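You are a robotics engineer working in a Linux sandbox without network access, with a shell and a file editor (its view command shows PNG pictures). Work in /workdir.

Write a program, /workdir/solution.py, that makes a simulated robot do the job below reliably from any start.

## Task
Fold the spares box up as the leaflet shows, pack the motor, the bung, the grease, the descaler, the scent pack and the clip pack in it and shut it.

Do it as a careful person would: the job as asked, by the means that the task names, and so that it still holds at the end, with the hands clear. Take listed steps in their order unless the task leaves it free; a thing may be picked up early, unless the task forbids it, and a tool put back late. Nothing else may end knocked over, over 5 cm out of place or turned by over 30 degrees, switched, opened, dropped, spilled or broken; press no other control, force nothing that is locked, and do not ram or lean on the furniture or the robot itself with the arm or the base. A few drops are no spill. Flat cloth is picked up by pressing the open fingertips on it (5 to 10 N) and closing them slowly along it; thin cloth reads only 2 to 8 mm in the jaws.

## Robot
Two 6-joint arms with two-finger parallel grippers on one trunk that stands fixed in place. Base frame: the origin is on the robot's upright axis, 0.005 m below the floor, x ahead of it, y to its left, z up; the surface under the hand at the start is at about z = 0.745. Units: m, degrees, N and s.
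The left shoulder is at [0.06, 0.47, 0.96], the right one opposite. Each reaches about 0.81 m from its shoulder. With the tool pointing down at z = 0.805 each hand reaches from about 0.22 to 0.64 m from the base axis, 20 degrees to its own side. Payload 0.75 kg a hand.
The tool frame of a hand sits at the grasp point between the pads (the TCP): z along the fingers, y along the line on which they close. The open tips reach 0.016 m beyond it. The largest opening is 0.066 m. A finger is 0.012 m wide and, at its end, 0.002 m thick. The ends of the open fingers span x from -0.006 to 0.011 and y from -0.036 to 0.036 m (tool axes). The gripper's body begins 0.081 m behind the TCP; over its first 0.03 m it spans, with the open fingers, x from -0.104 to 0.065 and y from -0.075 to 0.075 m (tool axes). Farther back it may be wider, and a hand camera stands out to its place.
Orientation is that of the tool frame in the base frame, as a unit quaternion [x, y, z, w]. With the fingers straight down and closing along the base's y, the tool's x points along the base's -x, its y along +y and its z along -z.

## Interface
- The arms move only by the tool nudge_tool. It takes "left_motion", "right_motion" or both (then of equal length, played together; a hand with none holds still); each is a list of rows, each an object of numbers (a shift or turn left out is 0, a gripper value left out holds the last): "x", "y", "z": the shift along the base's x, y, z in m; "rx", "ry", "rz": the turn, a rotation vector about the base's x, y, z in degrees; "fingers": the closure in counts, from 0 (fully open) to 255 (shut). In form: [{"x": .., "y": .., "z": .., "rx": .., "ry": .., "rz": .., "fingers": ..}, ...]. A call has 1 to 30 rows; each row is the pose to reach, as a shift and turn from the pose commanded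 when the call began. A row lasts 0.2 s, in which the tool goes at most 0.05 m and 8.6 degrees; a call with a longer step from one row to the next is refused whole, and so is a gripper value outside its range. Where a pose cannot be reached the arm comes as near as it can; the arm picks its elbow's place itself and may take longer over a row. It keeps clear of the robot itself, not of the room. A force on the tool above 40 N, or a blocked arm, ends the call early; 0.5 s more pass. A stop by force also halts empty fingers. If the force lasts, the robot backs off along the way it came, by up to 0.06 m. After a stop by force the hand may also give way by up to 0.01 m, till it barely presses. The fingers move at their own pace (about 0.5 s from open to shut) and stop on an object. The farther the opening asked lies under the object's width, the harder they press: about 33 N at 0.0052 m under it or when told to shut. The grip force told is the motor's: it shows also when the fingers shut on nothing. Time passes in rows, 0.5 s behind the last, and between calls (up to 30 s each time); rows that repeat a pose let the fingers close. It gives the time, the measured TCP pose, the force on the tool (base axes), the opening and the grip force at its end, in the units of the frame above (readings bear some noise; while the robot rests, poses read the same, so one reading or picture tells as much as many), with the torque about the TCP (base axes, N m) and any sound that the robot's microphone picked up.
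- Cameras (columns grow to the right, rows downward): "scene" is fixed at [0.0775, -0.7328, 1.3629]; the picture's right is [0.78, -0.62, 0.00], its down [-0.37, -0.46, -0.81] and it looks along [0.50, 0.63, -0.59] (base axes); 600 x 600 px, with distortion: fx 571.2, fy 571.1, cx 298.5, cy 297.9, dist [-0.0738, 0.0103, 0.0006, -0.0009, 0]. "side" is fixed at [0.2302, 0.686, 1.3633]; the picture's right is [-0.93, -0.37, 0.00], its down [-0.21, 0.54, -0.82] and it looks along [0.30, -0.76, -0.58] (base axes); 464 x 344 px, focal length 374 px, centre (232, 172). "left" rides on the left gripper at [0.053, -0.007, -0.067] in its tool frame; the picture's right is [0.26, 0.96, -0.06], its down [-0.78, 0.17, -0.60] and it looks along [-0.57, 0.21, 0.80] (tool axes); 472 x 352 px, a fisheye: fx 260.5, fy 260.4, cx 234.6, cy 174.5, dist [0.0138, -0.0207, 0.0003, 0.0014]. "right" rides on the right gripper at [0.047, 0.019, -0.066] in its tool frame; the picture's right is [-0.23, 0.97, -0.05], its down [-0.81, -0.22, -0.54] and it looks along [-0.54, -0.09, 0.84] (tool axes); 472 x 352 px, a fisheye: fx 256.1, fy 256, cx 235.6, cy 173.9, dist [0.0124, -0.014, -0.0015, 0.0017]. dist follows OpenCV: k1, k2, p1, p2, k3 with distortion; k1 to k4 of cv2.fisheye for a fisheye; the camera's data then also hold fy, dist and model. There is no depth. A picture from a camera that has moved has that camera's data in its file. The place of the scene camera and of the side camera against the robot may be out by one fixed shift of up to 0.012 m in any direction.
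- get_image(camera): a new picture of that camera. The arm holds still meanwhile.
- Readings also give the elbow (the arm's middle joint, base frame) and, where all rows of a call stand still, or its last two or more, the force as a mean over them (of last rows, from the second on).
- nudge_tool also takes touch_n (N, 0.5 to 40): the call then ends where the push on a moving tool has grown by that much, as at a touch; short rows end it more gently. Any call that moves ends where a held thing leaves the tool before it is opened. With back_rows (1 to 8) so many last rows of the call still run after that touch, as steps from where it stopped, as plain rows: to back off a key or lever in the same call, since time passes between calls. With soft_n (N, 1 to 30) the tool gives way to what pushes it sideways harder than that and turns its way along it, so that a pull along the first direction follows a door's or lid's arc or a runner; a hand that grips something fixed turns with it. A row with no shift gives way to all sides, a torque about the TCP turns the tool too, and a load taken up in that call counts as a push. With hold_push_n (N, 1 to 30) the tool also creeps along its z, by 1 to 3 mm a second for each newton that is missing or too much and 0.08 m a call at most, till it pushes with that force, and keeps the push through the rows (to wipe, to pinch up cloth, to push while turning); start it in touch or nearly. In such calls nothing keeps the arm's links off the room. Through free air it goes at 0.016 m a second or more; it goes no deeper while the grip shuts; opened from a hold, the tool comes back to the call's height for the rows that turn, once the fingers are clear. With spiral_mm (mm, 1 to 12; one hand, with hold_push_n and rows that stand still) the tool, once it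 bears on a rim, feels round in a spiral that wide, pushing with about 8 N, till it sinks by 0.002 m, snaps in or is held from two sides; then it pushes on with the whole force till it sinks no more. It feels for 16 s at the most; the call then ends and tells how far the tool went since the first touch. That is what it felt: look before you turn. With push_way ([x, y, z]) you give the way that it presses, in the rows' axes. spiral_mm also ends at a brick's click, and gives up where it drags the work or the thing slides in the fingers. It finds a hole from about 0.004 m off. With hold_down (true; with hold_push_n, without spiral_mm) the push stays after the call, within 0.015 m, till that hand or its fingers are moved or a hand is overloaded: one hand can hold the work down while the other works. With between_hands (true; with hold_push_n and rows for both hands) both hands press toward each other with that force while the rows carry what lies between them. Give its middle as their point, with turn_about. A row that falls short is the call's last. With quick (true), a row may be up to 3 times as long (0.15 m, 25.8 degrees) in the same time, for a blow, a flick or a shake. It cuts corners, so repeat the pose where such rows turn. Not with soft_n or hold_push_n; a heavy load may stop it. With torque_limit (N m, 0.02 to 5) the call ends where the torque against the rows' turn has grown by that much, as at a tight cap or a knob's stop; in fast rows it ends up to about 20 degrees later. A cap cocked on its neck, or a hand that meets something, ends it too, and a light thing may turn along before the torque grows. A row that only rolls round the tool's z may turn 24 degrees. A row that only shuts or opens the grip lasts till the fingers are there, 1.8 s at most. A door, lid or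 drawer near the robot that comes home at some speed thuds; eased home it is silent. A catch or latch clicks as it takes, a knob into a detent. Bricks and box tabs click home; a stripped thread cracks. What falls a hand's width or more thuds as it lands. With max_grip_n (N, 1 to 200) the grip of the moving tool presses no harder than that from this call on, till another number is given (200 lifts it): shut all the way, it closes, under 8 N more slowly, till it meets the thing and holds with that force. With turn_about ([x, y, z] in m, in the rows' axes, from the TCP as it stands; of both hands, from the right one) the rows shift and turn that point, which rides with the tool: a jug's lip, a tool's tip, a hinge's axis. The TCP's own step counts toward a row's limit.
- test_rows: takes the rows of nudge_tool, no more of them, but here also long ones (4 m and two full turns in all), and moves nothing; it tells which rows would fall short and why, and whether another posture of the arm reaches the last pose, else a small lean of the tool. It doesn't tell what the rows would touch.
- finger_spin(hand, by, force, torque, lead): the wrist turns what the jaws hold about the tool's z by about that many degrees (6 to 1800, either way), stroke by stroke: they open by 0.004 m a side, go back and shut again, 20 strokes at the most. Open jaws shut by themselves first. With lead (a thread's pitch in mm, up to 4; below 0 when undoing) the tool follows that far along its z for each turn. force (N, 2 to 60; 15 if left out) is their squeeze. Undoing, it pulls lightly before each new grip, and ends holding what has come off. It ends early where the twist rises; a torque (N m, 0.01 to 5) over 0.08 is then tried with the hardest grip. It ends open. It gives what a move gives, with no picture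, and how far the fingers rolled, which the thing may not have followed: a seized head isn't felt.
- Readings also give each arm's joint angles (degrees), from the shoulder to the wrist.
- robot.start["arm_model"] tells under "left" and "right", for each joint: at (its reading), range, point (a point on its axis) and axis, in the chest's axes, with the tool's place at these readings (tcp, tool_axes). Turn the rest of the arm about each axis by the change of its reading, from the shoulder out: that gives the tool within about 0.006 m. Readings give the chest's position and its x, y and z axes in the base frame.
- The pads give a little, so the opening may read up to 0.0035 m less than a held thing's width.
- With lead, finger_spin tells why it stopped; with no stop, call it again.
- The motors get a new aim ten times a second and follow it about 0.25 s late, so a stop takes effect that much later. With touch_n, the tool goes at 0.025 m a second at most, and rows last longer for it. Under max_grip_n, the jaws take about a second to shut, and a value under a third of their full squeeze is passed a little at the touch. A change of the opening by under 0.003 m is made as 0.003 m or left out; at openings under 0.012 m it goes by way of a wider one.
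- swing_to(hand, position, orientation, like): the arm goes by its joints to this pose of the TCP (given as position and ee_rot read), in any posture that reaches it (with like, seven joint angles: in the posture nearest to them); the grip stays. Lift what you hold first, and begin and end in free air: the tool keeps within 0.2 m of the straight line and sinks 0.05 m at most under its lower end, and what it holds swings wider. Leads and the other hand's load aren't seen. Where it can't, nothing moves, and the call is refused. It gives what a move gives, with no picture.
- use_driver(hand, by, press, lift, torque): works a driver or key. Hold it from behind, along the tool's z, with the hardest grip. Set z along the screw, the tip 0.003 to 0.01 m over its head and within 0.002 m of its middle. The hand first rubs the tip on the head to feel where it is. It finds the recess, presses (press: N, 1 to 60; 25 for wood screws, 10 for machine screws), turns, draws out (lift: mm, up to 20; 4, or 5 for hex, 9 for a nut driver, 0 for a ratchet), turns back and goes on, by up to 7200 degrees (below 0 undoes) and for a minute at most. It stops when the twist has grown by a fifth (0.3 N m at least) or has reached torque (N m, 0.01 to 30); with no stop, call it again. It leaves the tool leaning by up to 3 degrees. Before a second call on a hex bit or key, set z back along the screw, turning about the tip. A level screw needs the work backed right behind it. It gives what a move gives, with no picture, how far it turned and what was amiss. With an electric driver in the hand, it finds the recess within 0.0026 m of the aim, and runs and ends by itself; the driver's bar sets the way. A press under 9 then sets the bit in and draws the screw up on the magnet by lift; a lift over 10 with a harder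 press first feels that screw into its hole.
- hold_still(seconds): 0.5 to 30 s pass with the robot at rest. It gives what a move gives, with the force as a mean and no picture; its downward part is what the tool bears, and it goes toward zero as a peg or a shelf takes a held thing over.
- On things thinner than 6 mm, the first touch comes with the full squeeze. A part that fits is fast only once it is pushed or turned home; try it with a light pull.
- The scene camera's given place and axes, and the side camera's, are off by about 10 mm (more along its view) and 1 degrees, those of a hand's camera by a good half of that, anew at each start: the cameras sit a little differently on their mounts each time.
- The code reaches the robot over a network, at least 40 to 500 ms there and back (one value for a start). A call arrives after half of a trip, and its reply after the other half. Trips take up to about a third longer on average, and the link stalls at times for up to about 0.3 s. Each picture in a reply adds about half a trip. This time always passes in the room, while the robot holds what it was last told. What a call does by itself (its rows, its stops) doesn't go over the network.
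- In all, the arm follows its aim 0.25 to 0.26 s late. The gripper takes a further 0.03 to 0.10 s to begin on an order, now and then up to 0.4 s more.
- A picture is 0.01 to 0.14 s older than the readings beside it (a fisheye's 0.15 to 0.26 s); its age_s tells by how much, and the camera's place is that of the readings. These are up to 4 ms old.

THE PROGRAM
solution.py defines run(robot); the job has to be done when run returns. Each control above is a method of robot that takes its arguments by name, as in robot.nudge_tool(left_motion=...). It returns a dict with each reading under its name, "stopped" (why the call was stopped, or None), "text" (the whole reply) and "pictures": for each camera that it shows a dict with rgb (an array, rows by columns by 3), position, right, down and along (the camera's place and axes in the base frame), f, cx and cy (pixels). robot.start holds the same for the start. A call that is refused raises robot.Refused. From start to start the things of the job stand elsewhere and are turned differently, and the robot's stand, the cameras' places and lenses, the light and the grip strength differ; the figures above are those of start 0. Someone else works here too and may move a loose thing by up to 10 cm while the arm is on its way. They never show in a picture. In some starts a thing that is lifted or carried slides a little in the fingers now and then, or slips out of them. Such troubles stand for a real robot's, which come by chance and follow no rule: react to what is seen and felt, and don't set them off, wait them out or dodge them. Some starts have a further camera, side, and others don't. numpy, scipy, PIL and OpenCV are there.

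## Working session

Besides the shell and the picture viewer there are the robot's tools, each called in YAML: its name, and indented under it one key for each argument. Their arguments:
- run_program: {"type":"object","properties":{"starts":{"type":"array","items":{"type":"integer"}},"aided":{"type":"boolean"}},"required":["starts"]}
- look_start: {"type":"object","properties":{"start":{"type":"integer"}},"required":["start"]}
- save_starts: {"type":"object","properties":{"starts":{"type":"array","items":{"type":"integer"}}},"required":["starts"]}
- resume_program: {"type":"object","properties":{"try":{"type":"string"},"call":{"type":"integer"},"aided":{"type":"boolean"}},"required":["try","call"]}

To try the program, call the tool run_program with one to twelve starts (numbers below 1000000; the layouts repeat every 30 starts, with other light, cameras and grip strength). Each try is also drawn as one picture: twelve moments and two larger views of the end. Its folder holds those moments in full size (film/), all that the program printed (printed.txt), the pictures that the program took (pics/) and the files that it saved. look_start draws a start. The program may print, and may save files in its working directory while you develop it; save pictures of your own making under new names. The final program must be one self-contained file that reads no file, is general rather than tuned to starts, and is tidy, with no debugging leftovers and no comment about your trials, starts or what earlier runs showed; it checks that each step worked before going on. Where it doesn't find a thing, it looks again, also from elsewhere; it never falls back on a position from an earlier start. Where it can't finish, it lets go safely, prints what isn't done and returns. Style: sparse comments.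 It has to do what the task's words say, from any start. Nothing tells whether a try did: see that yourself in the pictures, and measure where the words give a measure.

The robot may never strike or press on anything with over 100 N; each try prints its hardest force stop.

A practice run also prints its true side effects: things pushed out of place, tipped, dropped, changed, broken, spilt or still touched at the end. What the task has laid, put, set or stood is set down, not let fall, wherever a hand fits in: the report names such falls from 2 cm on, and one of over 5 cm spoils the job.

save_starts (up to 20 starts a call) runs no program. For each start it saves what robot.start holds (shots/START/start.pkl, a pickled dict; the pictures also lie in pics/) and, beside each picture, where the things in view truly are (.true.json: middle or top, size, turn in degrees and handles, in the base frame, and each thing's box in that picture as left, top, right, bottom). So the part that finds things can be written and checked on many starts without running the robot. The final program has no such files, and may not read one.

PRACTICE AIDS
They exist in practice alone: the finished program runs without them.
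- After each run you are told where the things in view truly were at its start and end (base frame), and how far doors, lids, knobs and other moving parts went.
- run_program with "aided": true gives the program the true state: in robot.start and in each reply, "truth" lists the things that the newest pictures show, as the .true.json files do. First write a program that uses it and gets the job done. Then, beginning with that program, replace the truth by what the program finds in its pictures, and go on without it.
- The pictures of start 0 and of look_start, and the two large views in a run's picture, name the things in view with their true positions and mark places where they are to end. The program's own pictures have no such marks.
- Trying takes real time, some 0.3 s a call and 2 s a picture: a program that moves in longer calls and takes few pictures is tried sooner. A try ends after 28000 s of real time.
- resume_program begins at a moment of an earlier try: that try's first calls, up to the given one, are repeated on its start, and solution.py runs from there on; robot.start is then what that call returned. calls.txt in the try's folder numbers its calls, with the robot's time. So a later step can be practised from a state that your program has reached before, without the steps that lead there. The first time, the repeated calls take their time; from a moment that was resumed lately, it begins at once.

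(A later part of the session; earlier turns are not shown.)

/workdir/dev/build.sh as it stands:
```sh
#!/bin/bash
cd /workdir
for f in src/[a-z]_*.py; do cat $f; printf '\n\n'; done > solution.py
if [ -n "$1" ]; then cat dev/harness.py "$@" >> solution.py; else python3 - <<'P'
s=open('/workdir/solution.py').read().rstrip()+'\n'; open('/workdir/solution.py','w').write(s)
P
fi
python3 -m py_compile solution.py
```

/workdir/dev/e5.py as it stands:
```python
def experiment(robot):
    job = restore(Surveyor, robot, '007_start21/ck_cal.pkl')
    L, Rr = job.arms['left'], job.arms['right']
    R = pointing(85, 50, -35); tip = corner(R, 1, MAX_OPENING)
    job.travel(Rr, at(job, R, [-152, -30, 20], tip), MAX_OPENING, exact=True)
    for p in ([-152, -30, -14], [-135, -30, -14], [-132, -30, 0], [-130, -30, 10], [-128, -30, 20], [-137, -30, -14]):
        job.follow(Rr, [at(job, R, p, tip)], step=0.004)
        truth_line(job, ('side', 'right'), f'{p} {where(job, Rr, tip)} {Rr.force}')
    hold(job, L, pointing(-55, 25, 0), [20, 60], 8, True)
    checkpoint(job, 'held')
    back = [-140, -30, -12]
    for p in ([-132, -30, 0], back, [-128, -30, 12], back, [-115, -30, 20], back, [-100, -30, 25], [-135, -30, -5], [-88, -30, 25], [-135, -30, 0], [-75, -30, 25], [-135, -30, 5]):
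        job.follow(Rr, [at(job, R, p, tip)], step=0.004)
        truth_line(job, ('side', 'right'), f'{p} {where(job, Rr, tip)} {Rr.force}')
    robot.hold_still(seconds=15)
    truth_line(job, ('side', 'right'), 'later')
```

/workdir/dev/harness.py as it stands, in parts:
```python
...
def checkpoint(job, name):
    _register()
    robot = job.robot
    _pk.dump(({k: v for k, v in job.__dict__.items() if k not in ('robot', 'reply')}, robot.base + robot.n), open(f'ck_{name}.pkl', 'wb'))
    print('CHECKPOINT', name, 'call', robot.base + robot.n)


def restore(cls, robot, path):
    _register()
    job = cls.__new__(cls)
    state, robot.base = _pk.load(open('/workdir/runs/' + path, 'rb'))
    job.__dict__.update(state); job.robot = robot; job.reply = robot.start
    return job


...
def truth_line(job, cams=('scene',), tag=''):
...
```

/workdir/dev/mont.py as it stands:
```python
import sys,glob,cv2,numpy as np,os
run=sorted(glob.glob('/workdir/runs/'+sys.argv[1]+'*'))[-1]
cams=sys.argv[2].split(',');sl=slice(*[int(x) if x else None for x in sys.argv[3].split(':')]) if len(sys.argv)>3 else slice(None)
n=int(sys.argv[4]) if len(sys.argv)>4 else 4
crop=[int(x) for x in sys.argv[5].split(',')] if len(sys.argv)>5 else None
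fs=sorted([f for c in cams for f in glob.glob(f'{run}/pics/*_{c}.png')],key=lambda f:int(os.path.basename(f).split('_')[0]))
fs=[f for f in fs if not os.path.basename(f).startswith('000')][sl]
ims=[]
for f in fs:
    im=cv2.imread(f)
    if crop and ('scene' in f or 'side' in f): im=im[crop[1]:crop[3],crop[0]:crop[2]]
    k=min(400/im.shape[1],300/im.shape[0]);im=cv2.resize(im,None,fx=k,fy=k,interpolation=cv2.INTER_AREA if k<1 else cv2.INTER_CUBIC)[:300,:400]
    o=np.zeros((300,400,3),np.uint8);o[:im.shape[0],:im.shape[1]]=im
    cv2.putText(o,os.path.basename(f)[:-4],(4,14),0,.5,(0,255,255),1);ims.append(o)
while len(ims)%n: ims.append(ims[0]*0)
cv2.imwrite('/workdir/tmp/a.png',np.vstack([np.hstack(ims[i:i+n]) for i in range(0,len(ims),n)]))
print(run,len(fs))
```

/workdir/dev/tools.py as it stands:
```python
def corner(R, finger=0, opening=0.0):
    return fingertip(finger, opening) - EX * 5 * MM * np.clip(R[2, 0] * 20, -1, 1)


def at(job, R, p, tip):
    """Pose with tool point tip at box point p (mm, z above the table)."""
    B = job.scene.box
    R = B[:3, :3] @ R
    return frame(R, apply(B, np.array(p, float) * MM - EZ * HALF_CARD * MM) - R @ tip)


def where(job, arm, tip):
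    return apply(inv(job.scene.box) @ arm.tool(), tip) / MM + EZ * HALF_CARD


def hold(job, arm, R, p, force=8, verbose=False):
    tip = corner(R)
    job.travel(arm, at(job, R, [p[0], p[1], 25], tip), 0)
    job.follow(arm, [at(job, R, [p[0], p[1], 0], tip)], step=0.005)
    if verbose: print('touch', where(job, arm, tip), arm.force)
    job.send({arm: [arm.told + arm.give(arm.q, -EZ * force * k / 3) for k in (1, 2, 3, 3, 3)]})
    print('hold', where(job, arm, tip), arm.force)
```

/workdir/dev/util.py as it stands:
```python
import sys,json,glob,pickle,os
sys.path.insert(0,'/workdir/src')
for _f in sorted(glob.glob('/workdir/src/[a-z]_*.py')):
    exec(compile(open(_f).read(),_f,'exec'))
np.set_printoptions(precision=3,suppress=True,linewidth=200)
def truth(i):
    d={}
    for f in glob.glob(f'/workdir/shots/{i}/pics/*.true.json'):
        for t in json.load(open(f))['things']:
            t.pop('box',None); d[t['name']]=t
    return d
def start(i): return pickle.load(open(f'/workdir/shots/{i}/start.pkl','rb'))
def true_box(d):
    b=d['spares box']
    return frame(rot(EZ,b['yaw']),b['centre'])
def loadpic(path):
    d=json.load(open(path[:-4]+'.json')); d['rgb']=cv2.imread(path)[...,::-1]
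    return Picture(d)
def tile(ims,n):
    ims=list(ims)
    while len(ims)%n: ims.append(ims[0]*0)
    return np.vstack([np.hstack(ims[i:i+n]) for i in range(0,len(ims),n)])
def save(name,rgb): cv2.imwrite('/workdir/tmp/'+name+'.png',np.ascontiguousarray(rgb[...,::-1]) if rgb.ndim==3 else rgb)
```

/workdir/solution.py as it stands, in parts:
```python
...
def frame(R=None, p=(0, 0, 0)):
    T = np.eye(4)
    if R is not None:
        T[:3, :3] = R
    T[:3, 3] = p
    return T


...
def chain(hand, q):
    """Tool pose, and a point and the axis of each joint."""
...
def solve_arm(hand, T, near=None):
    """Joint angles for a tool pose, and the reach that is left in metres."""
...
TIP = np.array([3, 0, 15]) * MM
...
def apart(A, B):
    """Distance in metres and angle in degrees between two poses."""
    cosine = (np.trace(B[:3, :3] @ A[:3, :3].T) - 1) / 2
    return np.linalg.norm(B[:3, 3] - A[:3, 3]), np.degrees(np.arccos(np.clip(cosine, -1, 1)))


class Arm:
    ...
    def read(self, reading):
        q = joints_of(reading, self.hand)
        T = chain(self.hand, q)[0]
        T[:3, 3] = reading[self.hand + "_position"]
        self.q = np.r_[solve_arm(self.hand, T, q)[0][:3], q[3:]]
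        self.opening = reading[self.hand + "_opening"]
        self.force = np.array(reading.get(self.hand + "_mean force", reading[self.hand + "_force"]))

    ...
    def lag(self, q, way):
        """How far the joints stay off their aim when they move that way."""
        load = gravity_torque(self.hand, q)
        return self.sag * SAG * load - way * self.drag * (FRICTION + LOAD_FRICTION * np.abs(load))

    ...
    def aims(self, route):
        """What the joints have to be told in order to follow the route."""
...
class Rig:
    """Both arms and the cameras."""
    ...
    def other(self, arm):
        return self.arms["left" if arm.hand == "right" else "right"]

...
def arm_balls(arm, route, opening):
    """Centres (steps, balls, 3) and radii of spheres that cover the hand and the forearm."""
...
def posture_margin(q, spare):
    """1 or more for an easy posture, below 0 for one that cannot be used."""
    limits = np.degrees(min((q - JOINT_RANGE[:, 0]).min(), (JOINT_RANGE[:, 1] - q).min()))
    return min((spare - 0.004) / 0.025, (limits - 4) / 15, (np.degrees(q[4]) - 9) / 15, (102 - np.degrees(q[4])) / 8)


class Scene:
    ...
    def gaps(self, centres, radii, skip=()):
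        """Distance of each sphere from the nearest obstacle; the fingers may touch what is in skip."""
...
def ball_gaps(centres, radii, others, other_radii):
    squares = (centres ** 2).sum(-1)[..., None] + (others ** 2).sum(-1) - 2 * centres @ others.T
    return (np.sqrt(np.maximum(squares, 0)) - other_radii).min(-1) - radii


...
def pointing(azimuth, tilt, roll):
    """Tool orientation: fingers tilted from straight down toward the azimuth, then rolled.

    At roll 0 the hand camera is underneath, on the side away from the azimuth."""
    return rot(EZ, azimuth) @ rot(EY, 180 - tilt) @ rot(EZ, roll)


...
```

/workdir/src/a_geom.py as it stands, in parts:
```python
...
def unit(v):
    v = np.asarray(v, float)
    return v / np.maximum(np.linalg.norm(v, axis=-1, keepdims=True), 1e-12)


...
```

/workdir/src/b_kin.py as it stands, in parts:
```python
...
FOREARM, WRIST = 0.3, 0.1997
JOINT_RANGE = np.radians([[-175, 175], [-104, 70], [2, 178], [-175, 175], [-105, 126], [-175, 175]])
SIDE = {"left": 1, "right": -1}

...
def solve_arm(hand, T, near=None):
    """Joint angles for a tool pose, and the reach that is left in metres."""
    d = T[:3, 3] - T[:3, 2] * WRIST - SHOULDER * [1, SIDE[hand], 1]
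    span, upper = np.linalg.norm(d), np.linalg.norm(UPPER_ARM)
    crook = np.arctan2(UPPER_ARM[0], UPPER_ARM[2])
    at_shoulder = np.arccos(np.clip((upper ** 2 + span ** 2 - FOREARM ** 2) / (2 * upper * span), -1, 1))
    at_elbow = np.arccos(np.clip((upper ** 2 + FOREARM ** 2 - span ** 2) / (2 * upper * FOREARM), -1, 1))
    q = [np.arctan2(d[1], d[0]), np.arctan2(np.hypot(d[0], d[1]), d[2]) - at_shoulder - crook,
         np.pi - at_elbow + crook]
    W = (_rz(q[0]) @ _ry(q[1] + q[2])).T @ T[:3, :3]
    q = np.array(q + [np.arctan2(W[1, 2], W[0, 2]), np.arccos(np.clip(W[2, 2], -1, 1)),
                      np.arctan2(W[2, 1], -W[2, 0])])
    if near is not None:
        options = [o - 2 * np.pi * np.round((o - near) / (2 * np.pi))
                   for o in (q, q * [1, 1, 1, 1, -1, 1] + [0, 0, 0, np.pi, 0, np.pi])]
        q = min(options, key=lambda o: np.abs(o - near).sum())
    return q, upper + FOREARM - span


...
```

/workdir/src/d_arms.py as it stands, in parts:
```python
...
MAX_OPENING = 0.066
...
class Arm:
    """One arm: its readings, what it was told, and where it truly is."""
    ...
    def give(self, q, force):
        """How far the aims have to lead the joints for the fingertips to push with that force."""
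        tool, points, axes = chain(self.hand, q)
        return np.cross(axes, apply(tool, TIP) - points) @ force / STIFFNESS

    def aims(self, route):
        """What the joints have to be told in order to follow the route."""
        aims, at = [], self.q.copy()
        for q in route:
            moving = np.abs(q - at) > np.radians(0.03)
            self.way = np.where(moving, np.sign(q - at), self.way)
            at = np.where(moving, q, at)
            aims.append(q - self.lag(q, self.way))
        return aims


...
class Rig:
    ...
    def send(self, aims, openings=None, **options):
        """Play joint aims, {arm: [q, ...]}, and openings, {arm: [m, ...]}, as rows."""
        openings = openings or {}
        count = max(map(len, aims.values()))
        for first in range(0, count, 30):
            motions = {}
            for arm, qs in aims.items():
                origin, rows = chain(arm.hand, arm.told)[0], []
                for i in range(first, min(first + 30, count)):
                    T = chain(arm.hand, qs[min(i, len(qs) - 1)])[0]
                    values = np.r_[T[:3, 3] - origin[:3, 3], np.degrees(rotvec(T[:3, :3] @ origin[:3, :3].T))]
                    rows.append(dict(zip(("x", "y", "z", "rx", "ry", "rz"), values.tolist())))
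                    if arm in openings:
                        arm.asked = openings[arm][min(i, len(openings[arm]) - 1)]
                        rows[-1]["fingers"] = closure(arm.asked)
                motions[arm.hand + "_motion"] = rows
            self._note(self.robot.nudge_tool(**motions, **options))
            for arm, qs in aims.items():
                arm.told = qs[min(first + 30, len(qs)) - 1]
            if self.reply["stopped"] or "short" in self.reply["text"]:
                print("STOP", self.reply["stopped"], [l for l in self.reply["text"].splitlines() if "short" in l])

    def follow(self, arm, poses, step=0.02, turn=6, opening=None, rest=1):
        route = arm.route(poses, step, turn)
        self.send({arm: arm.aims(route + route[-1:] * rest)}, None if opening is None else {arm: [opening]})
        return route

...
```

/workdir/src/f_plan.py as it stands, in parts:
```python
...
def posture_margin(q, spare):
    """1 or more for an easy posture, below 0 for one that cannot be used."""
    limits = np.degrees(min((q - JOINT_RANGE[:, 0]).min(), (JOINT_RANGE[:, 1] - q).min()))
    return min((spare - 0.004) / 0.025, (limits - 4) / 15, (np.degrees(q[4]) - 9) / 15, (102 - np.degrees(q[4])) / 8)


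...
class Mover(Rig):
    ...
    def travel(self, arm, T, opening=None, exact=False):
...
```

```bash
cd /workdir && cat > dev/dry.py <<'E'
"""Kinematic dry run of solution.py: the arms go exactly where told (plus modelled lag)."""
import sys, pickle, os, numpy as np
sys.path.insert(0,'/workdir'); os.chdir('/workdir/tmp')
import solution as S
run, call = sys.argv[1], int(sys.argv[2])
class Fake:
    class Refused(Exception): pass
    def __init__(s):
        s.start = pickle.load(open('/workdir/shots/%d/start.pkl' % (int(run.split('start')[1])%30),'rb'))
    def get_image(s, camera): return {'pictures': {camera: s.start['pictures'].get(camera)}}
    def hold_still(s, seconds): return {}
def send(self, aims, openings=None, **o):
    for arm, qs in aims.items():
        Ts=[S.chain(arm.hand,q)[0] for q in [arm.told]+list(qs)]
        st=np.array([S.apart(a,b) for a,b in zip(Ts,Ts[1:])]).max(0)
        if st[0]>0.05 or st[1]>8.6: print('  !! long row', st)
        m=min(S.posture_margin(*S.solve_arm(arm.hand,T,q)) for T,q in zip(Ts[1:],qs))
        if m<0.1: print('  !! posture', arm.hand, round(m,2), np.degrees(qs[-1]))
        arm.told = qs[-1]; arm.q = qs[-1] + arm.lag(qs[-1], arm.way)
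        if openings and arm in openings: arm.opening = arm.asked = openings[arm][-1]
        c,r=S.arm_balls(arm,[arm.q],arm.opening); oth=self.other(arm); c2,r2=S.arm_balls(oth,[oth.q],oth.opening)
        g=S.ball_gaps(c,r,c2[0],r2).min(); g2=self.scene.gaps(c,r)[0,32:].min()
        if g<0.012 or g2<0.005: print('  !! gaps', arm.hand, round(g*1000), round(g2*1000))
S.Rig.send = send
S.run(Fake())
E
cat > dev/reach.py <<'E'
exec(open('/workdir/dev/util.py').read())
hand=sys.argv[1]; p=np.array(eval(sys.argv[2]))
print('az\\tilt', list(range(0,91,10)))
for az in range(-180,180,15):
    row=[]
    for t in range(0,91,10):
        R=pointing(az,t,0); q,sp=solve_arm(hand,frame(R,p-R@TIP)); q[5]=0
        row.append('%4d'%np.degrees(q[4]) if sp>0.004 else '   .')
    print('%5d'%az,''.join(row))
E
python3 dev/reach.py right "[0.27,-0.02,0.76]"
```

```text
az\tilt [0, 10, 20, 30, 40, 50, 60, 70, 80, 90]
 -180   56  63  72  82  92 103   .   .   .   .
 -165   56  67  78  91 106   .   .   .   .   .
 -150   55  69  84 100   .   .   .   .   .   .
 -135   55  71  87 107   .   .   .   .   .   .
 -120   55  72  89 111   .   .   .   .   .   .
 -105   55  71  89 110   .   .   .   .   .   .
  -90   55  70  86 105   .   .   .   .   .   .
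  -75   56  68  82  97   .   .   .   .   .   .
  -60   56  66  77  88 101   .   .   .   .   .
  -45   56  62  70  79  88  98 108   .   .   .
  -30   56  58  63  69  76  83  91  98 106 113
  -15   56  54  55  58  63  70  77  84  92  99
    0   56  50  47  48  51  57  64  72  81  90
   15   56  47  40  37  39  45  54  64  74  84
   30   56  44  33  26  28  36  47  60  72  84
   45   56  41  27  16  17  29  45  60  74  87
   60   56  40  24   8  10  27  44  61  77  90
   75   56  41  25  10  11  27  44  61  76  90
   90   56  42  29  19  21  31  45  59  73  86
  105   56  45  35  30  31  39  49  61  72  83
  120   56  48  42  41  43  49  57  66  76  86
  135   56  52  50  51  55  61  68  76  84  93
  150   56  56  58  62  67  74  81  89  96 103
  165   56  60  65  72  80  88  96 104 112   .
```

```bash
cd /workdir && python3 - <<'E'
import re
p='src/b_kin.py'; s=open(p).read()
old=s[s.index("    if near is not None:\n        options"):]
new='''    weights = np.ones(6) if near is not None else np.array([0, 0, 0, 1, 0.5, 0])
    near = EASY_POSTURE if near is None else near
    options = [o - 2 * np.pi * np.round((o - near) / (2 * np.pi))
               for o in (q, q * [1, 1, 1, 1, -1, 1] + [0, 0, 0, np.pi, 0, np.pi])]
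    return min(options, key=lambda o: np.abs(o - near) @ weights), upper + FOREARM - span


def aim(z, x):
    """Tool orientation with its fingers along z and its camera side toward x."""
    z = unit(z)
    y = unit(np.cross(z, x))
    return np.column_stack([np.cross(y, z), y, z])
'''
s=s.replace(old,new).replace('SIDE = {','EASY_POSTURE = np.radians([0, 0, 90, 0, 90, 0])\nSIDE = {')
open(p,'w').write(s)
p='src/f_plan.py'; s=open(p).read()
s=s.replace("    return min((spare - 0.004) / 0.025, (limits - 4) / 15, (np.degrees(q[4]) - 9) / 15, (102 - np.degrees(q[4])) / 8)",
"    bend = abs(np.degrees(q[4]))\n    return min((spare - 0.004) / 0.025, (limits - 4) / 15, (bend - 9) / 15, (102 - bend) / 8)")
open(p,'w').write(s)
E
sed -i 's/    for p in (\[-152, -30, -14\]/    print(np.degrees(Rr.q), np.degrees(Rr.told))\n&/' dev/e5.py
dev/build.sh dev/tools.py dev/e5.py; python3 dev/dry.py 007_start21 51 | cut -c1-150
```

```text
  !! posture right -0.54 [ 58.8  31.1 117.7 -45.7 -27.6  -6.2]
[ 58.5  31.5 118.5 -45.7 -27.2  -6.5] [ 58.8  31.1 117.7 -45.7 -27.6  -6.2]
[-152, -30, -14] [-152.1  -30.1  -14.1] [ 0.4  0.3 -4.3] #53 box None 
[-135, -30, -14] [-135.1  -30.1  -14.1] [ 0.4  0.3 -4.3] #55 box None 
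[-132, -30, 0] [-132.   -30.1   -0. ] [ 0.4  0.3 -4.3] #57 box None 
[-130, -30, 10] [-130.   -30.1   10. ] [ 0.4  0.3 -4.3] #59 box None 
[-128, -30, 20] [-128.   -30.1   20. ] [ 0.4  0.3 -4.3] #61 box None 
[-137, -30, -14] [-137.1  -30.1  -14.1] [ 0.4  0.3 -4.3] #63 box None 
touch [19.9 60.1 -0.1] [ 5.2 -0.8  0.8]
hold [ 11.5  67.3 -13.1] [ 5.2 -0.8  0.8]
CHECKPOINT held call 63
[-132, -30, 0] [-132.1  -30.2   -0.2] [ 0.4  0.3 -4.3] #65 box None 
[-140, -30, -12] [-140.  -30.  -12.] [ 0.4  0.3 -4.3] #67 box None 
[-128, -30, 12] [-128.1  -30.2   11.8] [ 0.4  0.3 -4.3] #69 box None 
[-140, -30, -12] [-140.  -30.  -12.] [ 0.4  0.3 -4.3] #71 box None 
[-115, -30, 20] [-115.1  -30.2   19.8] [ 0.4  0.3 -4.3] #73 box None 
[-140, -30, -12] [-140.  -30.  -12.] [ 0.4  0.3 -4.3] #75 box None 
[-100, -30, 25] [-100.1  -30.2   24.8] [ 0.4  0.3 -4.3] #77 box None 
[-135, -30, -5] [-135.  -30.   -5.] [ 0.4  0.3 -4.3] #79 box None 
[-88, -30, 25] [-88.1 -30.2  24.8] [ 0.4  0.3 -4.3] #81 box None 
[-135, -30, 0] [-135.  -30.   -0.] [ 0.4  0.3 -4.3] #83 box None 
[-75, -30, 25] [-75.1 -30.2  24.8] [ 0.4  0.3 -4.3] #85 box None 
[-135, -30, 5] [-135.   -30.1    5. ] [ 0.4  0.3 -4.3] #87 box None 
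later #90 box None 
real time 0
```

resume_program:
  try: "007_start21"
  call: 51
  aided: true

```text
start 21: the program ran to its end; ended at 268 s after 63 calls; force stops 0; side effects: spares is still touched; picture: runs/010_start21/film.png
truly, at the start (base frame, m): spares box middle [0.398, 0.012, 0.747], turned -2.0 degrees; motor middle [0.555, 0.48, 0.76], turned 17.0 degrees; spares box inside top [0.398, 0.013, 0.748], turned -2.0 degrees; bung middle [0.4, 0.423, 0.756], turned 64.0 degrees; grease middle [0.532, -0.232, 0.756], turned 166.0 degrees; descaler middle [0.581, 0.314, 0.757], turned 69.0 degrees; scent pack middle [0.711, -0.208, 0.758], turned 161.0 degrees; clip pack middle [0.424, -0.312, 0.754], turned -153.0 degrees; spares box wall top middle [0.392, -0.124, 0.747], turned to -0.0 degrees (shut 90.0, open 0.0); spares box front wall middle [0.393, -0.096, 0.747], turned to -0.0 degrees (shut 90.0, open 0.0); spares box left front ear middle [0.277, -0.091, 0.747], turned to -0.0 degrees (shut 90.0, open 0.0); spares box inner wall middle [0.391, -0.153, 0.747], turned to -0.0 degrees (shut 90.0, open 0.0); spares box left side middle [0.28, 0.016, 0.747], turned to -0.0 degrees (shut 90.0, open 0.0); spares box left back ear middle [0.285, 0.123, 0.747], turned to 0.0 degrees (shut 90.0, open 0.0); spares box left lid wing middle [0.299, 0.228, 0.747], turned to 0.0 degrees (shut 90.0, open 0.0); spares box right front ear middle [0.51, -0.1, 0.747], turned to -0.0 degrees (shut 90.0, open 0.0)
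truly, at the end (base frame, m): spares box middle [0.421, 0.014, 0.747], turned 2.0 degrees; motor middle [0.555, 0.48, 0.76], turned 17.0 degrees; spares box inside top [0.42, 0.016, 0.748], turned 2.0 degrees; bung middle [0.4, 0.423, 0.756], turned 64.0 degrees; grease middle [0.532, -0.232, 0.756], turned 166.0 degrees; descaler middle [0.581, 0.314, 0.757], turned 69.0 degrees; scent pack middle [0.711, -0.208, 0.758], turned 161.0 degrees; clip pack middle [0.424, -0.312, 0.754], turned -153.0 degrees; spares box left side middle [0.303, 0.01, 0.747], turned to 0.0 degrees (shut 90.0, open 0.0); spares box back wall middle [0.418, 0.121, 0.747], turned to 0.0 degrees (shut 90.0, open 0.0); spares box left front ear middle [0.307, -0.097, 0.747], turned to 0.0 degrees (shut 90.0, open 0.0); spares box right back ear middle [0.534, 0.124, 0.747], turned to 1.2 degrees (shut 90.0, open 0.0); spares box right side middle [0.538, 0.017, 0.747], turned to 0.0 degrees (shut 90.0, open 0.0); spares box left back ear middle [0.301, 0.117, 0.747], turned to 0.3 degrees (shut 90.0, open 0.0); spares box lid middle [0.415, 0.223, 0.747], turned to -0.0 degrees (shut 90.0, open 0.0); spares box front wall middle [0.424, -0.093, 0.747], turned to 0.1 degrees (shut 90.0, open 0.0)
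truly, parts that move: spares box wall top turns from 90 (shut) to 0 (open) degrees: -0 at the start, -0 to -0 on the way, -0 at the end; spares box front wall turns from 90 (shut) to 0 (open) degrees: -0 at the start, -0 to 0.1 on the way, 0.1 at the end; spares box left front ear turns from 90 (shut) to 0 (open) degrees: -0 at the start, -0 to -0 on the way, 0 at the end; spares box inner wall turns from 90 (shut) to 0 (open) degrees: -0 at the start, -0 to -0 on the way, 0 at the end; spares box left side turns from 90 (shut) to 0 (open) degrees: -0 at the start, -0.1 to 14.5 on the way, 0 at the end; spares box left back ear turns from 90 (shut) to 0 (open) degrees: 0 at the start, 0 to 0.3 on the way, 0.3 at the end; spares box left lid wing turns from 90 (shut) to 0 (open) degrees: 0 at the start, 0 to 0 on the way, -0 at the end; spares box right front ear turns from 90 (shut) to 0 (open) degrees: -0 at the start, -0 to -0 on the way, -0 at the end
[ 58.5  31.5 118.3 -46.  -26.9  -6.3] [ 58.7  31.1 117.7 -45.6 -27.5  -6.2]
[-152, -30, -14] [-152.5  -29.4  -12.7] [-2.4 -4.5  3.3] #57 box (([-0.4,6.2,1.4]),1,0) 
[-135, -30, -14] [-136.8  -30.3  -14.6] [-4.  -4.2  3.5] #60 box (([4.6,6.2,1.4]),2,0) 
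[-132, -30, 0] [-133.5  -29.9   -0.3] [ 1.8  3.8 -7.2] #63 box (([9.6,7.2,1.4]),2,0) 
[-130, -30, 10] [-130.5  -30.1    9.3] [ 2.5  5.3 -6. ] #66 box (([9.6,7.2,1.4]),2,0) 
[-128, -30, 20] [-126.5  -30.2   20. ] [ 0.5  0.9 -4.8] #69 box (([9.6,7.2,1.4]),2,0) 
[-137, -30, -14] [-136.5  -29.5  -12.8] [-1.4 -3.6  5.2] #72 box (([9.6,7.2,1.4]),2,0) 
touch [22.6 58.   4.4] [-5.6  5.1  7.6]
hold [22.8 58.   4.4] [-4.8  5.3 15.5]
CHECKPOINT held call 75
[-132, -30, 0] [-132.9  -30.7   -0.2] [ 2.5  4.2 -6.4] #78 box (([11.6,5.2,1.4]),2,0) 
[-140, -30, -12] [-139.8  -30.9  -11.8] [ 0.2 -0.5  3. ] #81 box (([11.6,5.2,1.4]),2,0) 
[-128, -30, 12] [-128.3  -28.9   11.7] [-1.2  0.  -4.9] #84 box (([11.6,5.2,1.4]),2,0) 
[-140, -30, -12] [-139.   -30.4  -11.8] [2.2 0.6 3.6] #87 box (([12.6,5.2,1.4]),2,0) 
[-115, -30, 20] [-114.6  -29.9   19.6] [-0.9 -0.2 -4.8] #90 box (([12.6,5.2,1.4]),2,0) Lside=1
[-140, -30, -12] [-139.4  -30.5  -11.8] [2.1 1.6 3.9] #93 box (([12.6,5.2,1.4]),2,0) 
[-100, -30, 25] [-117.9  -31.1   14.2] [-6.  -2.2 -9.4] #96 box (([21.6,7.2,2.4]),5,1) Bwall=1 Lside=14 RBear=1
[-135, -30, -5] [-134.3  -29.4   -4.4] [1.8 1.  4. ] #99 box (([22.6,8.2,1.4]),5,0) RBear=1
[-88, -30, 25] [-88.8 -30.3  25.6] [-1.  -0.5 -5.2] #102 box (([22.6,8.2,1.4]),5,0) RBear=1
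[-135, -30, 0] [-134.2  -30.5    0.9] [1.8 1.3 3. ] #105 box (([22.6,8.2,1.4]),5,0) RBear=1
[-75, -30, 25] [-76.3 -30.1  24.1] [-3.5 -4.   3. ] #108 box (([22.6,8.2,1.4]),5,0) RBear=1
[-135, -30, 5] [-133.7  -28.9    8.1] [ 4.7  3.2 -3.3] #111 box (([22.6,8.2,1.4]),5,0) RBear=1
later #114 box (([22.6,8.2,1.4]),5,0) RBear=1
real time 123
```

```bash
cd /workdir && python3 dev/mont.py 010 right -19:-3 4
```

```text
/workdir/runs/010_start21 16
```

View /workdir/tmp/a.png

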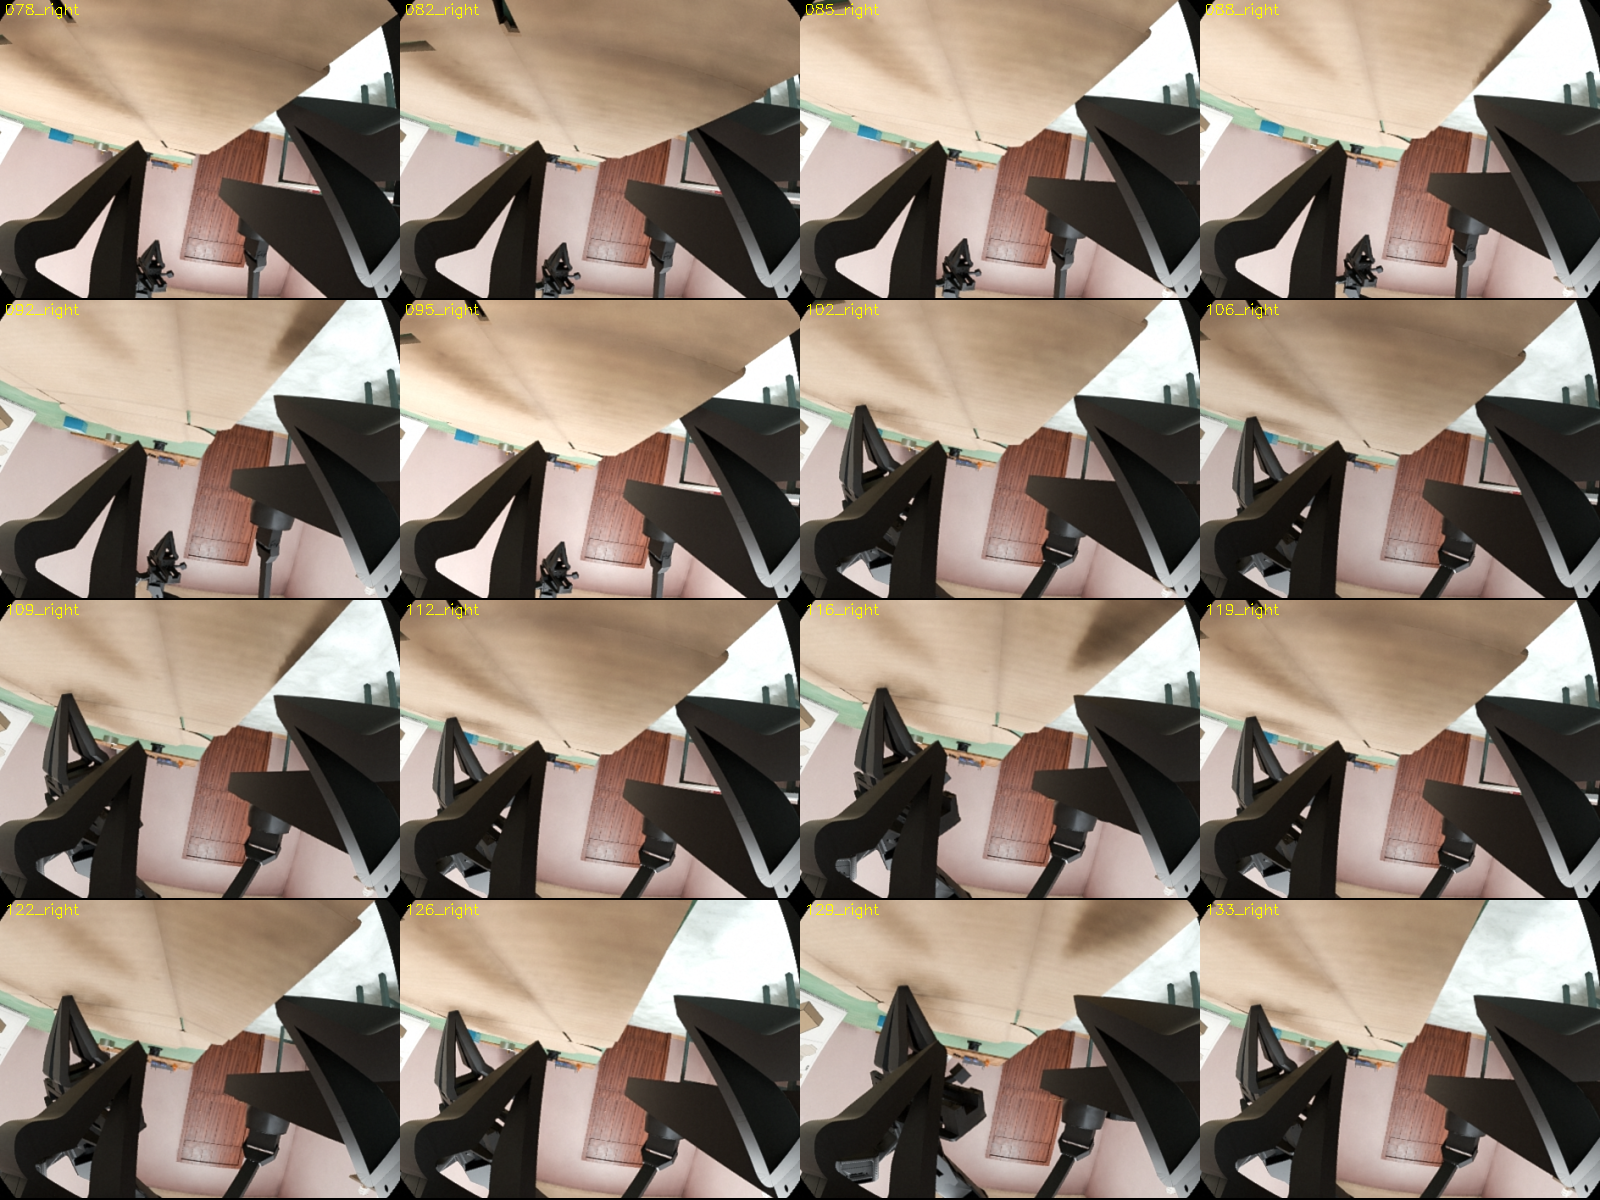

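```bash
cd /workdir && cat > dev/an11.py <<'E'
exec(open('/workdir/dev/util.py').read())
log=pickle.load(open(glob.glob('/workdir/runs/%s*/log.pkl'%sys.argv[1])[0],'rb'))
s=start(21); h=sys.argv[2]
arm=Arm(h,s)
for i,(name,kw,r) in enumerate(log):
    if name!='nudge_tool' or 'refused' in r or h+'_motion' not in kw or i<int(sys.argv[3]): continue
    arm.read(r); T,P,A=chain(h,arm.q)
    t=np.array(r[h+'_wrist_torque'])
    print(i, np.round(arm.force,1), t, 'joint', np.round(A[3:]@t,2), 'F', np.round(np.cross(t,T[:3,2])/0.215,1), [k for k in r if 'mean' in k and h in k])
E
python3 dev/an11.py 010 right 0; python3 dev/an11.py 007 right 56 | head -8
```

```text
1 [-1.3 -1.8  2.7] [-0.15  0.02 -0.04] joint [0.   0.15 0.03] F [ 0.1 -0.4 -0.6] ['right_mean force']
2 [0.5 1.5 2.7] [-0.03  0.05  0.02] joint [-0.    0.01  0.02] F [-0.2 -0.1 -0.1] []
3 [-2.1 -5.2  1.6] [ 0.04 -0.02 -0.01] joint [ 0.01 -0.03 -0.01] F [0.1 0.1 0.2] []
4 [-2.4 -4.5  3.3] [-0.15  0.05  0.01] joint [-0.02  0.14  0.02] F [-0.2 -0.4 -0.6] []
7 [-4.  -4.2  3.5] [-0.09 -0.03  0.01] joint [-0.04  0.09 -0.04] F [ 0.  -0.3 -0.3] []
10 [ 1.8  3.8 -7.2] [ 0.07 -0.02  0.04] joint [-0.02 -0.08 -0.03] F [-0.1  0.2  0.3] []
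13 [ 2.5  5.3 -6. ] [ 0.16 -0.04  0.07] joint [-0.03 -0.16 -0.06] F [-0.1  0.5  0.6] []
16 [ 0.5  0.9 -4.8] [0.04 0.05 0.05] joint [-0.01 -0.07  0.01] F [-0.3  0.1  0.1] []
19 [-1.4 -3.6  5.2] [-0.17  0.04 -0.04] joint [0.01 0.17 0.04] F [ 0.  -0.5 -0.6] []
25 [ 2.5  4.2 -6.4] [ 0.09 -0.02  0.02] joint [-0.   -0.09 -0.02] F [-0.   0.3  0.3] []
28 [ 0.2 -0.5  3. ] [-0.15  0.02 -0.03] joint [-0.    0.15  0.02] F [ 0.1 -0.4 -0.6] []
31 [-1.2  0.  -4.9] [0.12 0.   0.07] joint [-0.03 -0.14 -0.03] F [-0.3  0.4  0.4] []
34 [2.2 0.6 3.6] [-0.17  0.01 -0.03] joint [-0.01  0.17  0.01] F [ 0.1 -0.5 -0.6] []
37 [-0.9 -0.2 -4.8] [ 0.13 -0.02  0.04] joint [-0.   -0.12 -0.03] F [-0.1  0.4  0.5] []
40 [2.1 1.6 3.9] [-0.14  0.05  0.  ] joint [-0.02  0.13  0.02] F [-0.1 -0.4 -0.5] []
43 [-6.  -2.2 -9.4] [0.1  0.06 0.04] joint [ 0.03 -0.12  0.03] F [-0.3  0.3  0.3] []
46 [1.8 1.  4. ] [-0.13  0.   -0.03] joint [-0.01  0.13  0.01] F [ 0.1 -0.4 -0.5] []
49 [-1.  -0.5 -5.2] [ 0.07 -0.03  0.02] joint [-0.   -0.06 -0.03] F [0.  0.2 0.3] []
52 [1.8 1.3 3. ] [-0.13  0.03 -0.04] joint [0.01 0.13 0.04] F [ 0.1 -0.4 -0.5] []
55 [-3.5 -4.   3. ] [ 0.   -0.08  0.  ] joint [-0.04  0.03 -0.06] F [0.2 0.  0. ] []
58 [ 4.7  3.2 -3.3] [-0.16  0.03 -0.01] joint [-0.02  0.14  0.01] F [-0.  -0.5 -0.6] []
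56 [-1.   0.2  3.2] [-0.01 -0.06 -0.06] joint [-0.   -0.09  0.  ] F [ 0.4 -0.1  0. ] []
57 [ 8.8  7.  -4.1] [-0.06  0.1   0.03] joint [-0.01  0.09  0.03] F [-0.4 -0.2 -0.3] []
58 [-7.4 -5.   3.4] [ 0.02 -0.03 -0.1 ] joint [ 0.06 -0.09  0.06] F [ 0.4 -0.   0.1] []
59 [-7.5 -6.6  8.5] [-0.17  0.01 -0.11] joint [-0.04 -0.09  0.05] F [ 0.3 -0.7 -0.5] []
60 [ 8.4  5.6 -4.5] [-0.05 -0.12 -0.05] joint [-0.06 -0.13 -0.05] F [ 0.6 -0.2 -0. ] []
63 [10.4  4.3 -4.6] [ 0.01 -0.06  0.17] joint [-0.13  0.08 -0.16] F [-0.3  0.2  0.1] []
66 [ 8.9  5.3 -5.3] [-0.07 -0.14  0.05] joint [-0.14 -0.08 -0.14] F [ 0.3 -0.2 -0.1] []
69 [ 6.9  4.9 -5.1] [ 0.04 -0.1  -0.08] joint [ 0.03 -0.12  0.  ] F [0.6 0.1 0.2] []
```

```bash
cd /workdir && cat >> dev/tools.py <<'E'


def lean(job, arm, force, rows=4):
    """Ramp the push to a force (box axes) while the arm stands."""
    F = job.scene.box[:3, :3] @ np.array(force, float)
    lead = arm.give(arm.q, F)
    arm.way = np.clip(lead / np.radians(0.2), -1, 1)
    goal = arm.q - arm.lag(arm.q, arm.way) + lead
    job.send({arm: [arm.told + (goal - arm.told) * min(1, (k + 1) / rows) for k in range(rows + 2)]})
    arm.push = F


def drive(job, arm, T, force, step=0.003, start=None):
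    F0, F1 = getattr(arm, 'push', np.zeros(3)), job.scene.box[:3, :3] @ np.array(force, float)
    route = arm.route([T], step, 4, start)
    route = route + route[-1:] * max(2, 4 - len(route))
    n = len(route) - 2
    job.send({arm: [a + arm.give(q, F0 + (F1 - F0) * min(1, (i + 1) / n)) for i, (a, q) in enumerate(zip(arm.aims(route), route))]})
    arm.push = F1
E
cat > dev/e6.py <<'E'
def experiment(robot):
    job = restore(Surveyor, robot, '007_start21/ck_cal.pkl')
    L, Rr = job.arms['left'], job.arms['right']
    hold(job, L, pointing(-65, 35, 0), [50, 40], 2)
    lean(job, L, [0, 0, -25]); print(L.force)
    R = pointing(82, 42, 10); tip = corner(R, -1, MAX_OPENING)
    job.travel(Rr, at(job, R, [150, -40, 20], tip), MAX_OPENING, exact=True)
    job.follow(Rr, [at(job, R, [150, -40, -2], tip)], step=0.005)
    z0 = where(job, Rr, tip)[2]
    lean(job, Rr, [0, 0, -2])
    truth_line(job, ('side', 'right'), f'down {where(job, Rr, tip)} {Rr.force}')
    z0 = where(job, Rr, tip)[2]
    checkpoint(job, 'down')
    drive(job, Rr, at(job, R, [142, -40, z0], tip), [-3, 0, -2])
    truth_line(job, ('side', 'right'), f'edge {where(job, Rr, tip)} {Rr.force}')
    lean(job, Rr, [-10, 0, -2])
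    truth_line(job, ('side', 'right'), f'lean {where(job, Rr, tip)} {Rr.force}')
    p0 = where(job, Rr, tip)
    for a in (3, 6, 10, 15, 20, 30, 45, 60):
        c, s = np.cos(np.radians(a)), np.sin(np.radians(a))
        t = min(a / 15, 1) * 2.5
        p = p0 + 51.4 * np.array([c - 1, 0, s])
        drive(job, Rr, at(job, R, p, tip), -8 * np.array([c, 0, s]) + t * np.array([-s, 0, c]))
        truth_line(job, ('side', 'right'), f'{a} {p} {where(job, Rr, tip)} {Rr.force}')
        if where(job, Rr, tip)[0] < p[0] - 20: break
    p = where(job, Rr, tip)
    drive(job, Rr, at(job, R, p, tip), [0, 0, 0])
    truth_line(job, ('side', 'right'), f'slack {where(job, Rr, tip)} {Rr.force}')
    drive(job, Rr, at(job, R, [160, -40, p[2]], tip), [0, 0, 0])
    truth_line(job, ('side', 'right'), f'free {where(job, Rr, tip)} {Rr.force}')
E
dev/build.sh dev/tools.py dev/e6.py; python3 dev/dry.py 007_start21 51 | cut -c1-150
```

```text
hold [47.8 41.4 -3.7] [ 5.2 -0.8  0.8]
  !! gaps left 423 -3
[ 5.2 -0.8  0.8]
down [148.1 -41.6  -6.5] [ 0.4  0.3 -4.3] #53 box None 
CHECKPOINT down call 53
edge [121.  -28.2 -13.9] [ 0.4  0.3 -4.3] #55 box None 
  !! gaps right -2 4
lean [ 51.3   9.6 -27.8] [ 0.4  0.3 -4.3] #57 box None 
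  !! long row [0.1 4.7]
  !! gaps right 3 -3
3 [ 51.2   9.6 -25.1] [ -8.8  38.9 -31.9] [ 0.4  0.3 -4.3] #59 box None 
  !! gaps right 10 -5
slack [ -8.8  38.8 -32. ] [ 0.4  0.3 -4.3] #61 box None 
  !! gaps right 82 -5
free [159.9 -40.1 -32. ] [ 0.4  0.3 -4.3] #63 box None 
real time 0
```

```bash
cd /workdir && sed -i 's/hold(job, L, pointing(-65, 35, 0), \[50, 40\], 2)/hold(job, L, pointing(-55, 45, 0), [-45, 30], 2)/; s/, -40, /, -10, /g; s/pointing(82, 42, 10)/pointing(82, 48, 10)/' dev/e6.py; dev/build.sh dev/tools.py dev/e6.py; python3 dev/dry.py 007_start21 51 | cut -c1-150
```

```text
  !! posture left -0.55 [-55.6  33.1 112.9  12.6 -10.9  -3.9]
hold [-46.9  32.7  -4. ] [ 5.2 -0.8  0.8]
  !! posture left -0.06 [-55.2  40.2 115.1  10.7  -8.1  -1.8]
  !! gaps left 433 -13
[ 5.2 -0.8  0.8]
down [148.4 -11.6  -6.8] [ 0.4  0.3 -4.3] #53 box None 
CHECKPOINT down call 53
  !! gaps right 99 4
edge [119.6   3.  -14.2] [ 0.4  0.3 -4.3] #55 box None 
  !! gaps right 43 -6
lean [ 43.9  44.2 -27.4] [ 0.4  0.3 -4.3] #57 box None 
  !! long row [0.1 6.2]
  !! gaps right -12 -12
3 [ 43.9  44.2 -24.7] [-21.3  76.  -29.9] [ 0.4  0.3 -4.3] #59 box None 
  !! gaps right -17 -13
slack [-21.4  75.9 -30.1] [ 0.4  0.3 -4.3] #61 box None 
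  !! gaps right 134 -13
free [159.9 -10.1 -30.1] [ 0.4  0.3 -4.3] #63 box None 
real time 0
```

```bash
cd /workdir && sed -i 's/hold(job, L, pointing(-55, 45, 0), \[-45, 30\], 2)/hold(job, L, pointing(-45, 20, 0), [-65, 70], 2)/; s/, -10, /, -25, /g; s/lean(job, Rr, \[-10, 0, -2\])/lean(job, Rr, [-8, 0, -2])/; s/-8 \* np.array(\[c/-7 * np.array([c/' dev/e6.py; sed -i 's/route = route + route\[-1:\] \* max(2, 4 - len(route))/route = route + route[-1:] * max(2, 5 - len(route))/' dev/tools.py
python3 - <<'E'
p='/workdir/src/d_arms.py'; s=open(p).read()
s=s.replace('''        openings = openings or {}
        count''','''        openings = openings or {}
        aims = {arm: arm.bridged(qs) for arm, qs in aims.items()}
        count''')
s=s.replace('''    def aims(self, route):''','''    def bridged(self, aims):
        """The aims with further ones wherever a step is too long for a row."""
        rows = [self.told]
        for q in aims:
            distance, angle = apart(chain(self.hand, rows[-1])[0], chain(self.hand, q)[0])
            rows += list(np.linspace(rows[-1], q, int(max(distance / 0.04, angle / 7.5)) + 2)[1:])
        return rows[1:]

    def aims(self, route):''')
open(p,'w').write(s)
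E
dev/build.sh dev/tools.py dev/e6.py; python3 dev/dry.py 007_start21 51 | cut -c1-150
```

```text
hold [-66.4  72.   -2.5] [ 5.2 -0.8  0.8]
[ 5.2 -0.8  0.8]
down [148.4 -26.6  -6.6] [ 0.4  0.3 -4.3] #53 box None 
CHECKPOINT down call 53
  !! gaps right 87 4
edge [120.7 -12.3 -13.7] [ 0.4  0.3 -4.3] #55 box None 
  !! gaps right 49 -4
lean [ 63.1  20.6 -24.7] [ 0.4  0.3 -4.3] #57 box None 
  !! long row [0.1 4. ]
  !! gaps right 0 -9
3 [ 63.1  20.6 -22. ] [ 10.1  49.6 -26.5] [ 0.4  0.3 -4.3] #59 box None 
  !! gaps right -5 -10
slack [ 10.   49.5 -26.6] [ 0.4  0.3 -4.3] #61 box None 
  !! gaps right 121 -10
free [159.9 -25.1 -26.7] [ 0.4  0.3 -4.3] #63 box None 
real time 0
```

resume_program:
  try: "007_start21"
  call: 51
  aided: true

```text
start 21: the program ran to its end; ended at 226 s after 46 calls; force stops 0; side effects: spares is still touched; picture: runs/011_start21/film.png
truly, at the start (base frame, m): spares box middle [0.398, 0.012, 0.747], turned -2.0 degrees; motor middle [0.555, 0.48, 0.76], turned 17.0 degrees; spares box inside top [0.398, 0.013, 0.748], turned -2.0 degrees; bung middle [0.4, 0.423, 0.756], turned 64.0 degrees; grease middle [0.532, -0.232, 0.756], turned 166.0 degrees; descaler middle [0.581, 0.314, 0.757], turned 69.0 degrees; scent pack middle [0.711, -0.208, 0.758], turned 161.0 degrees; clip pack middle [0.424, -0.312, 0.754], turned -153.0 degrees; spares box wall top middle [0.392, -0.124, 0.747], turned to -0.0 degrees (shut 90.0, open 0.0); spares box front wall middle [0.393, -0.096, 0.747], turned to -0.0 degrees (shut 90.0, open 0.0); spares box left front ear middle [0.277, -0.091, 0.747], turned to -0.0 degrees (shut 90.0, open 0.0); spares box inner wall middle [0.391, -0.153, 0.747], turned to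 -0.0 degrees (shut 90.0, open 0.0); spares box left side middle [0.28, 0.016, 0.747], turned to -0.0 degrees (shut 90.0, open 0.0); spares box left back ear middle [0.285, 0.123, 0.747], turned to 0.0 degrees (shut 90.0, open 0.0); spares box left lid wing middle [0.299, 0.228, 0.747], turned to 0.0 degrees (shut 90.0, open 0.0); spares box right front ear middle [0.51, -0.1, 0.747], turned to -0.0 degrees (shut 90.0, open 0.0)
truly, at the end (base frame, m): spares box middle [0.39, 0.01, 0.747], turned -5.0 degrees; motor middle [0.555, 0.48, 0.76], turned 17.0 degrees; spares box inside top [0.39, 0.012, 0.748], turned -5.0 degrees; bung middle [0.4, 0.423, 0.756], turned 64.0 degrees; grease middle [0.532, -0.232, 0.756], turned 166.0 degrees; descaler middle [0.581, 0.314, 0.757], turned 69.0 degrees; scent pack middle [0.711, -0.208, 0.758], turned 161.0 degrees; clip pack middle [0.424, -0.312, 0.754], turned -153.0 degrees; spares box right side middle [0.507, 0.001, 0.75], turned to 8.0 degrees (shut 90.0, open 0.0); spares box left back ear middle [0.282, 0.126, 0.747], turned to 0.0 degrees (shut 90.0, open 0.0); spares box back wall middle [0.399, 0.117, 0.747], turned to 0.0 degrees (shut 90.0, open 0.0); spares box left side middle [0.273, 0.019, 0.747], turned to 0.0 degrees (shut 90.0, open 0.0); spares box right front ear middle [0.498, -0.106, 0.75], turned to -0.0 degrees (shut 90.0, open 0.0); spares box right back ear middle [0.515, 0.107, 0.75], turned to 0.0 degrees (shut 90.0, open 0.0); spares box left lid wing middle [0.301, 0.23, 0.747], turned to 0.0 degrees (shut 90.0, open 0.0); spares box lid middle [0.407, 0.219, 0.747], turned to -0.0 degrees (shut 90.0, open 0.0)
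truly, parts that move: spares box wall top turns from 90 (shut) to 0 (open) degrees: -0 at the start, -0 to -0 on the way, -0 at the end; spares box front wall turns from 90 (shut) to 0 (open) degrees: -0 at the start, -0 to -0 on the way, -0 at the end; spares box left front ear turns from 90 (shut) to 0 (open) degrees: -0 at the start, -0 to -0 on the way, -0 at the end; spares box inner wall turns from 90 (shut) to 0 (open) degrees: -0 at the start, -0 to -0 on the way, -0 at the end; spares box left side turns from 90 (shut) to 0 (open) degrees: -0 at the start, -0 to -0 on the way, 0 at the end; spares box left back ear turns from 90 (shut) to 0 (open) degrees: 0 at the start, 0 to 0 on the way, 0 at the end; spares box left lid wing turns from 90 (shut) to 0 (open) degrees: 0 at the start, 0 to 0 on the way, 0 at the end; spares box right front ear turns from 90 (shut) to 0 (open) degrees: -0 at the start, -0 to -0 on the way, -0 at the end
hold [-64.4  67.9   4.6] [-3.7  3.8 12.1]
[ 3.6 -4.9 23. ]
down [152.2 -24.    2.5] [-1.6 -0.5  5.1] #63 box (([-0.4,5.2,1.4]),1,0) 
CHECKPOINT down call 63
edge [142.3 -25.4   3.5] [14.   4.3 -5.1] #66 box (([-2.4,5.2,1.4]),0,0) 
lean [140.1 -26.1   3.4] [13.  -3.1  3.6] #69 box (([-3.4,5.2,1.4]),0,0) 
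3 [140.  -26.1   6.1] [137.5 -28.2   5.6] [15.6 -1.3 -5.2] #72 box (([-5.4,5.2,1.4]),-1,0) Rside=3
6 [139.8 -26.1   8.7] [137.2 -27.8   8.1] [ 9.4 -5.  -5.8] #75 box (([-6.4,5.2,1.4]),-1,0) Rside=5
10 [139.3 -26.1  12.3] [136.8 -27.7  10.1] [16.8  0.  -7.2] #78 box (([-6.4,5.2,1.4]),-1,0) Rside=8
15 [138.3 -26.1  16.7] [135.3 -27.8  14.4] [17.7  0.7 -7.4] #81 box (([-6.4,5.2,1.4]),-1,0) Rside=12
20 [137.  -26.1  20.9] [134.  -28.6  16.7] [18.2  0.9 -7.3] #84 box (([-7.4,5.2,1.4]),-1,0) Rside=15
30 [133.2 -26.1  29.1] [130.4 -29.2  24.9] [17.7  0.3 -5.7] #87 box (([-8.4,4.2,1.4]),-2,0) Rside=24
45 [125.  -26.1  39.7] [76.   5.1 28.4] [ 6.8  6.1 -5.7] #90 box (([-8.4,4.2,1.4]),-2,0) Rside=8
slack [73.2  8.6 28. ] [ 6.5  6.1 -5.3] #93 box (([-8.4,4.2,1.4]),-2,0) Rside=8
free [160.2 -24.   29.8] [-8.7 -5.3  2.7] #97 box (([-8.4,4.2,1.4]),-2,0) Rside=8
real time 98
```

```bash
cd /workdir && python3 - <<'E'
import glob,cv2,numpy as np
fs=sorted(glob.glob('/workdir/runs/011_start21/pics/*_right.png'))[-12:]
ims=[cv2.resize(cv2.imread(f)[120:210,100:230],None,fx=3,fy=3,interpolation=cv2.INTER_CUBIC) for f in fs]
cv2.imwrite('/workdir/tmp/a.png',np.vstack([np.hstack(ims[i:i+4]) for i in (0,4,8)]))
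E
```

```text
(no output)
```

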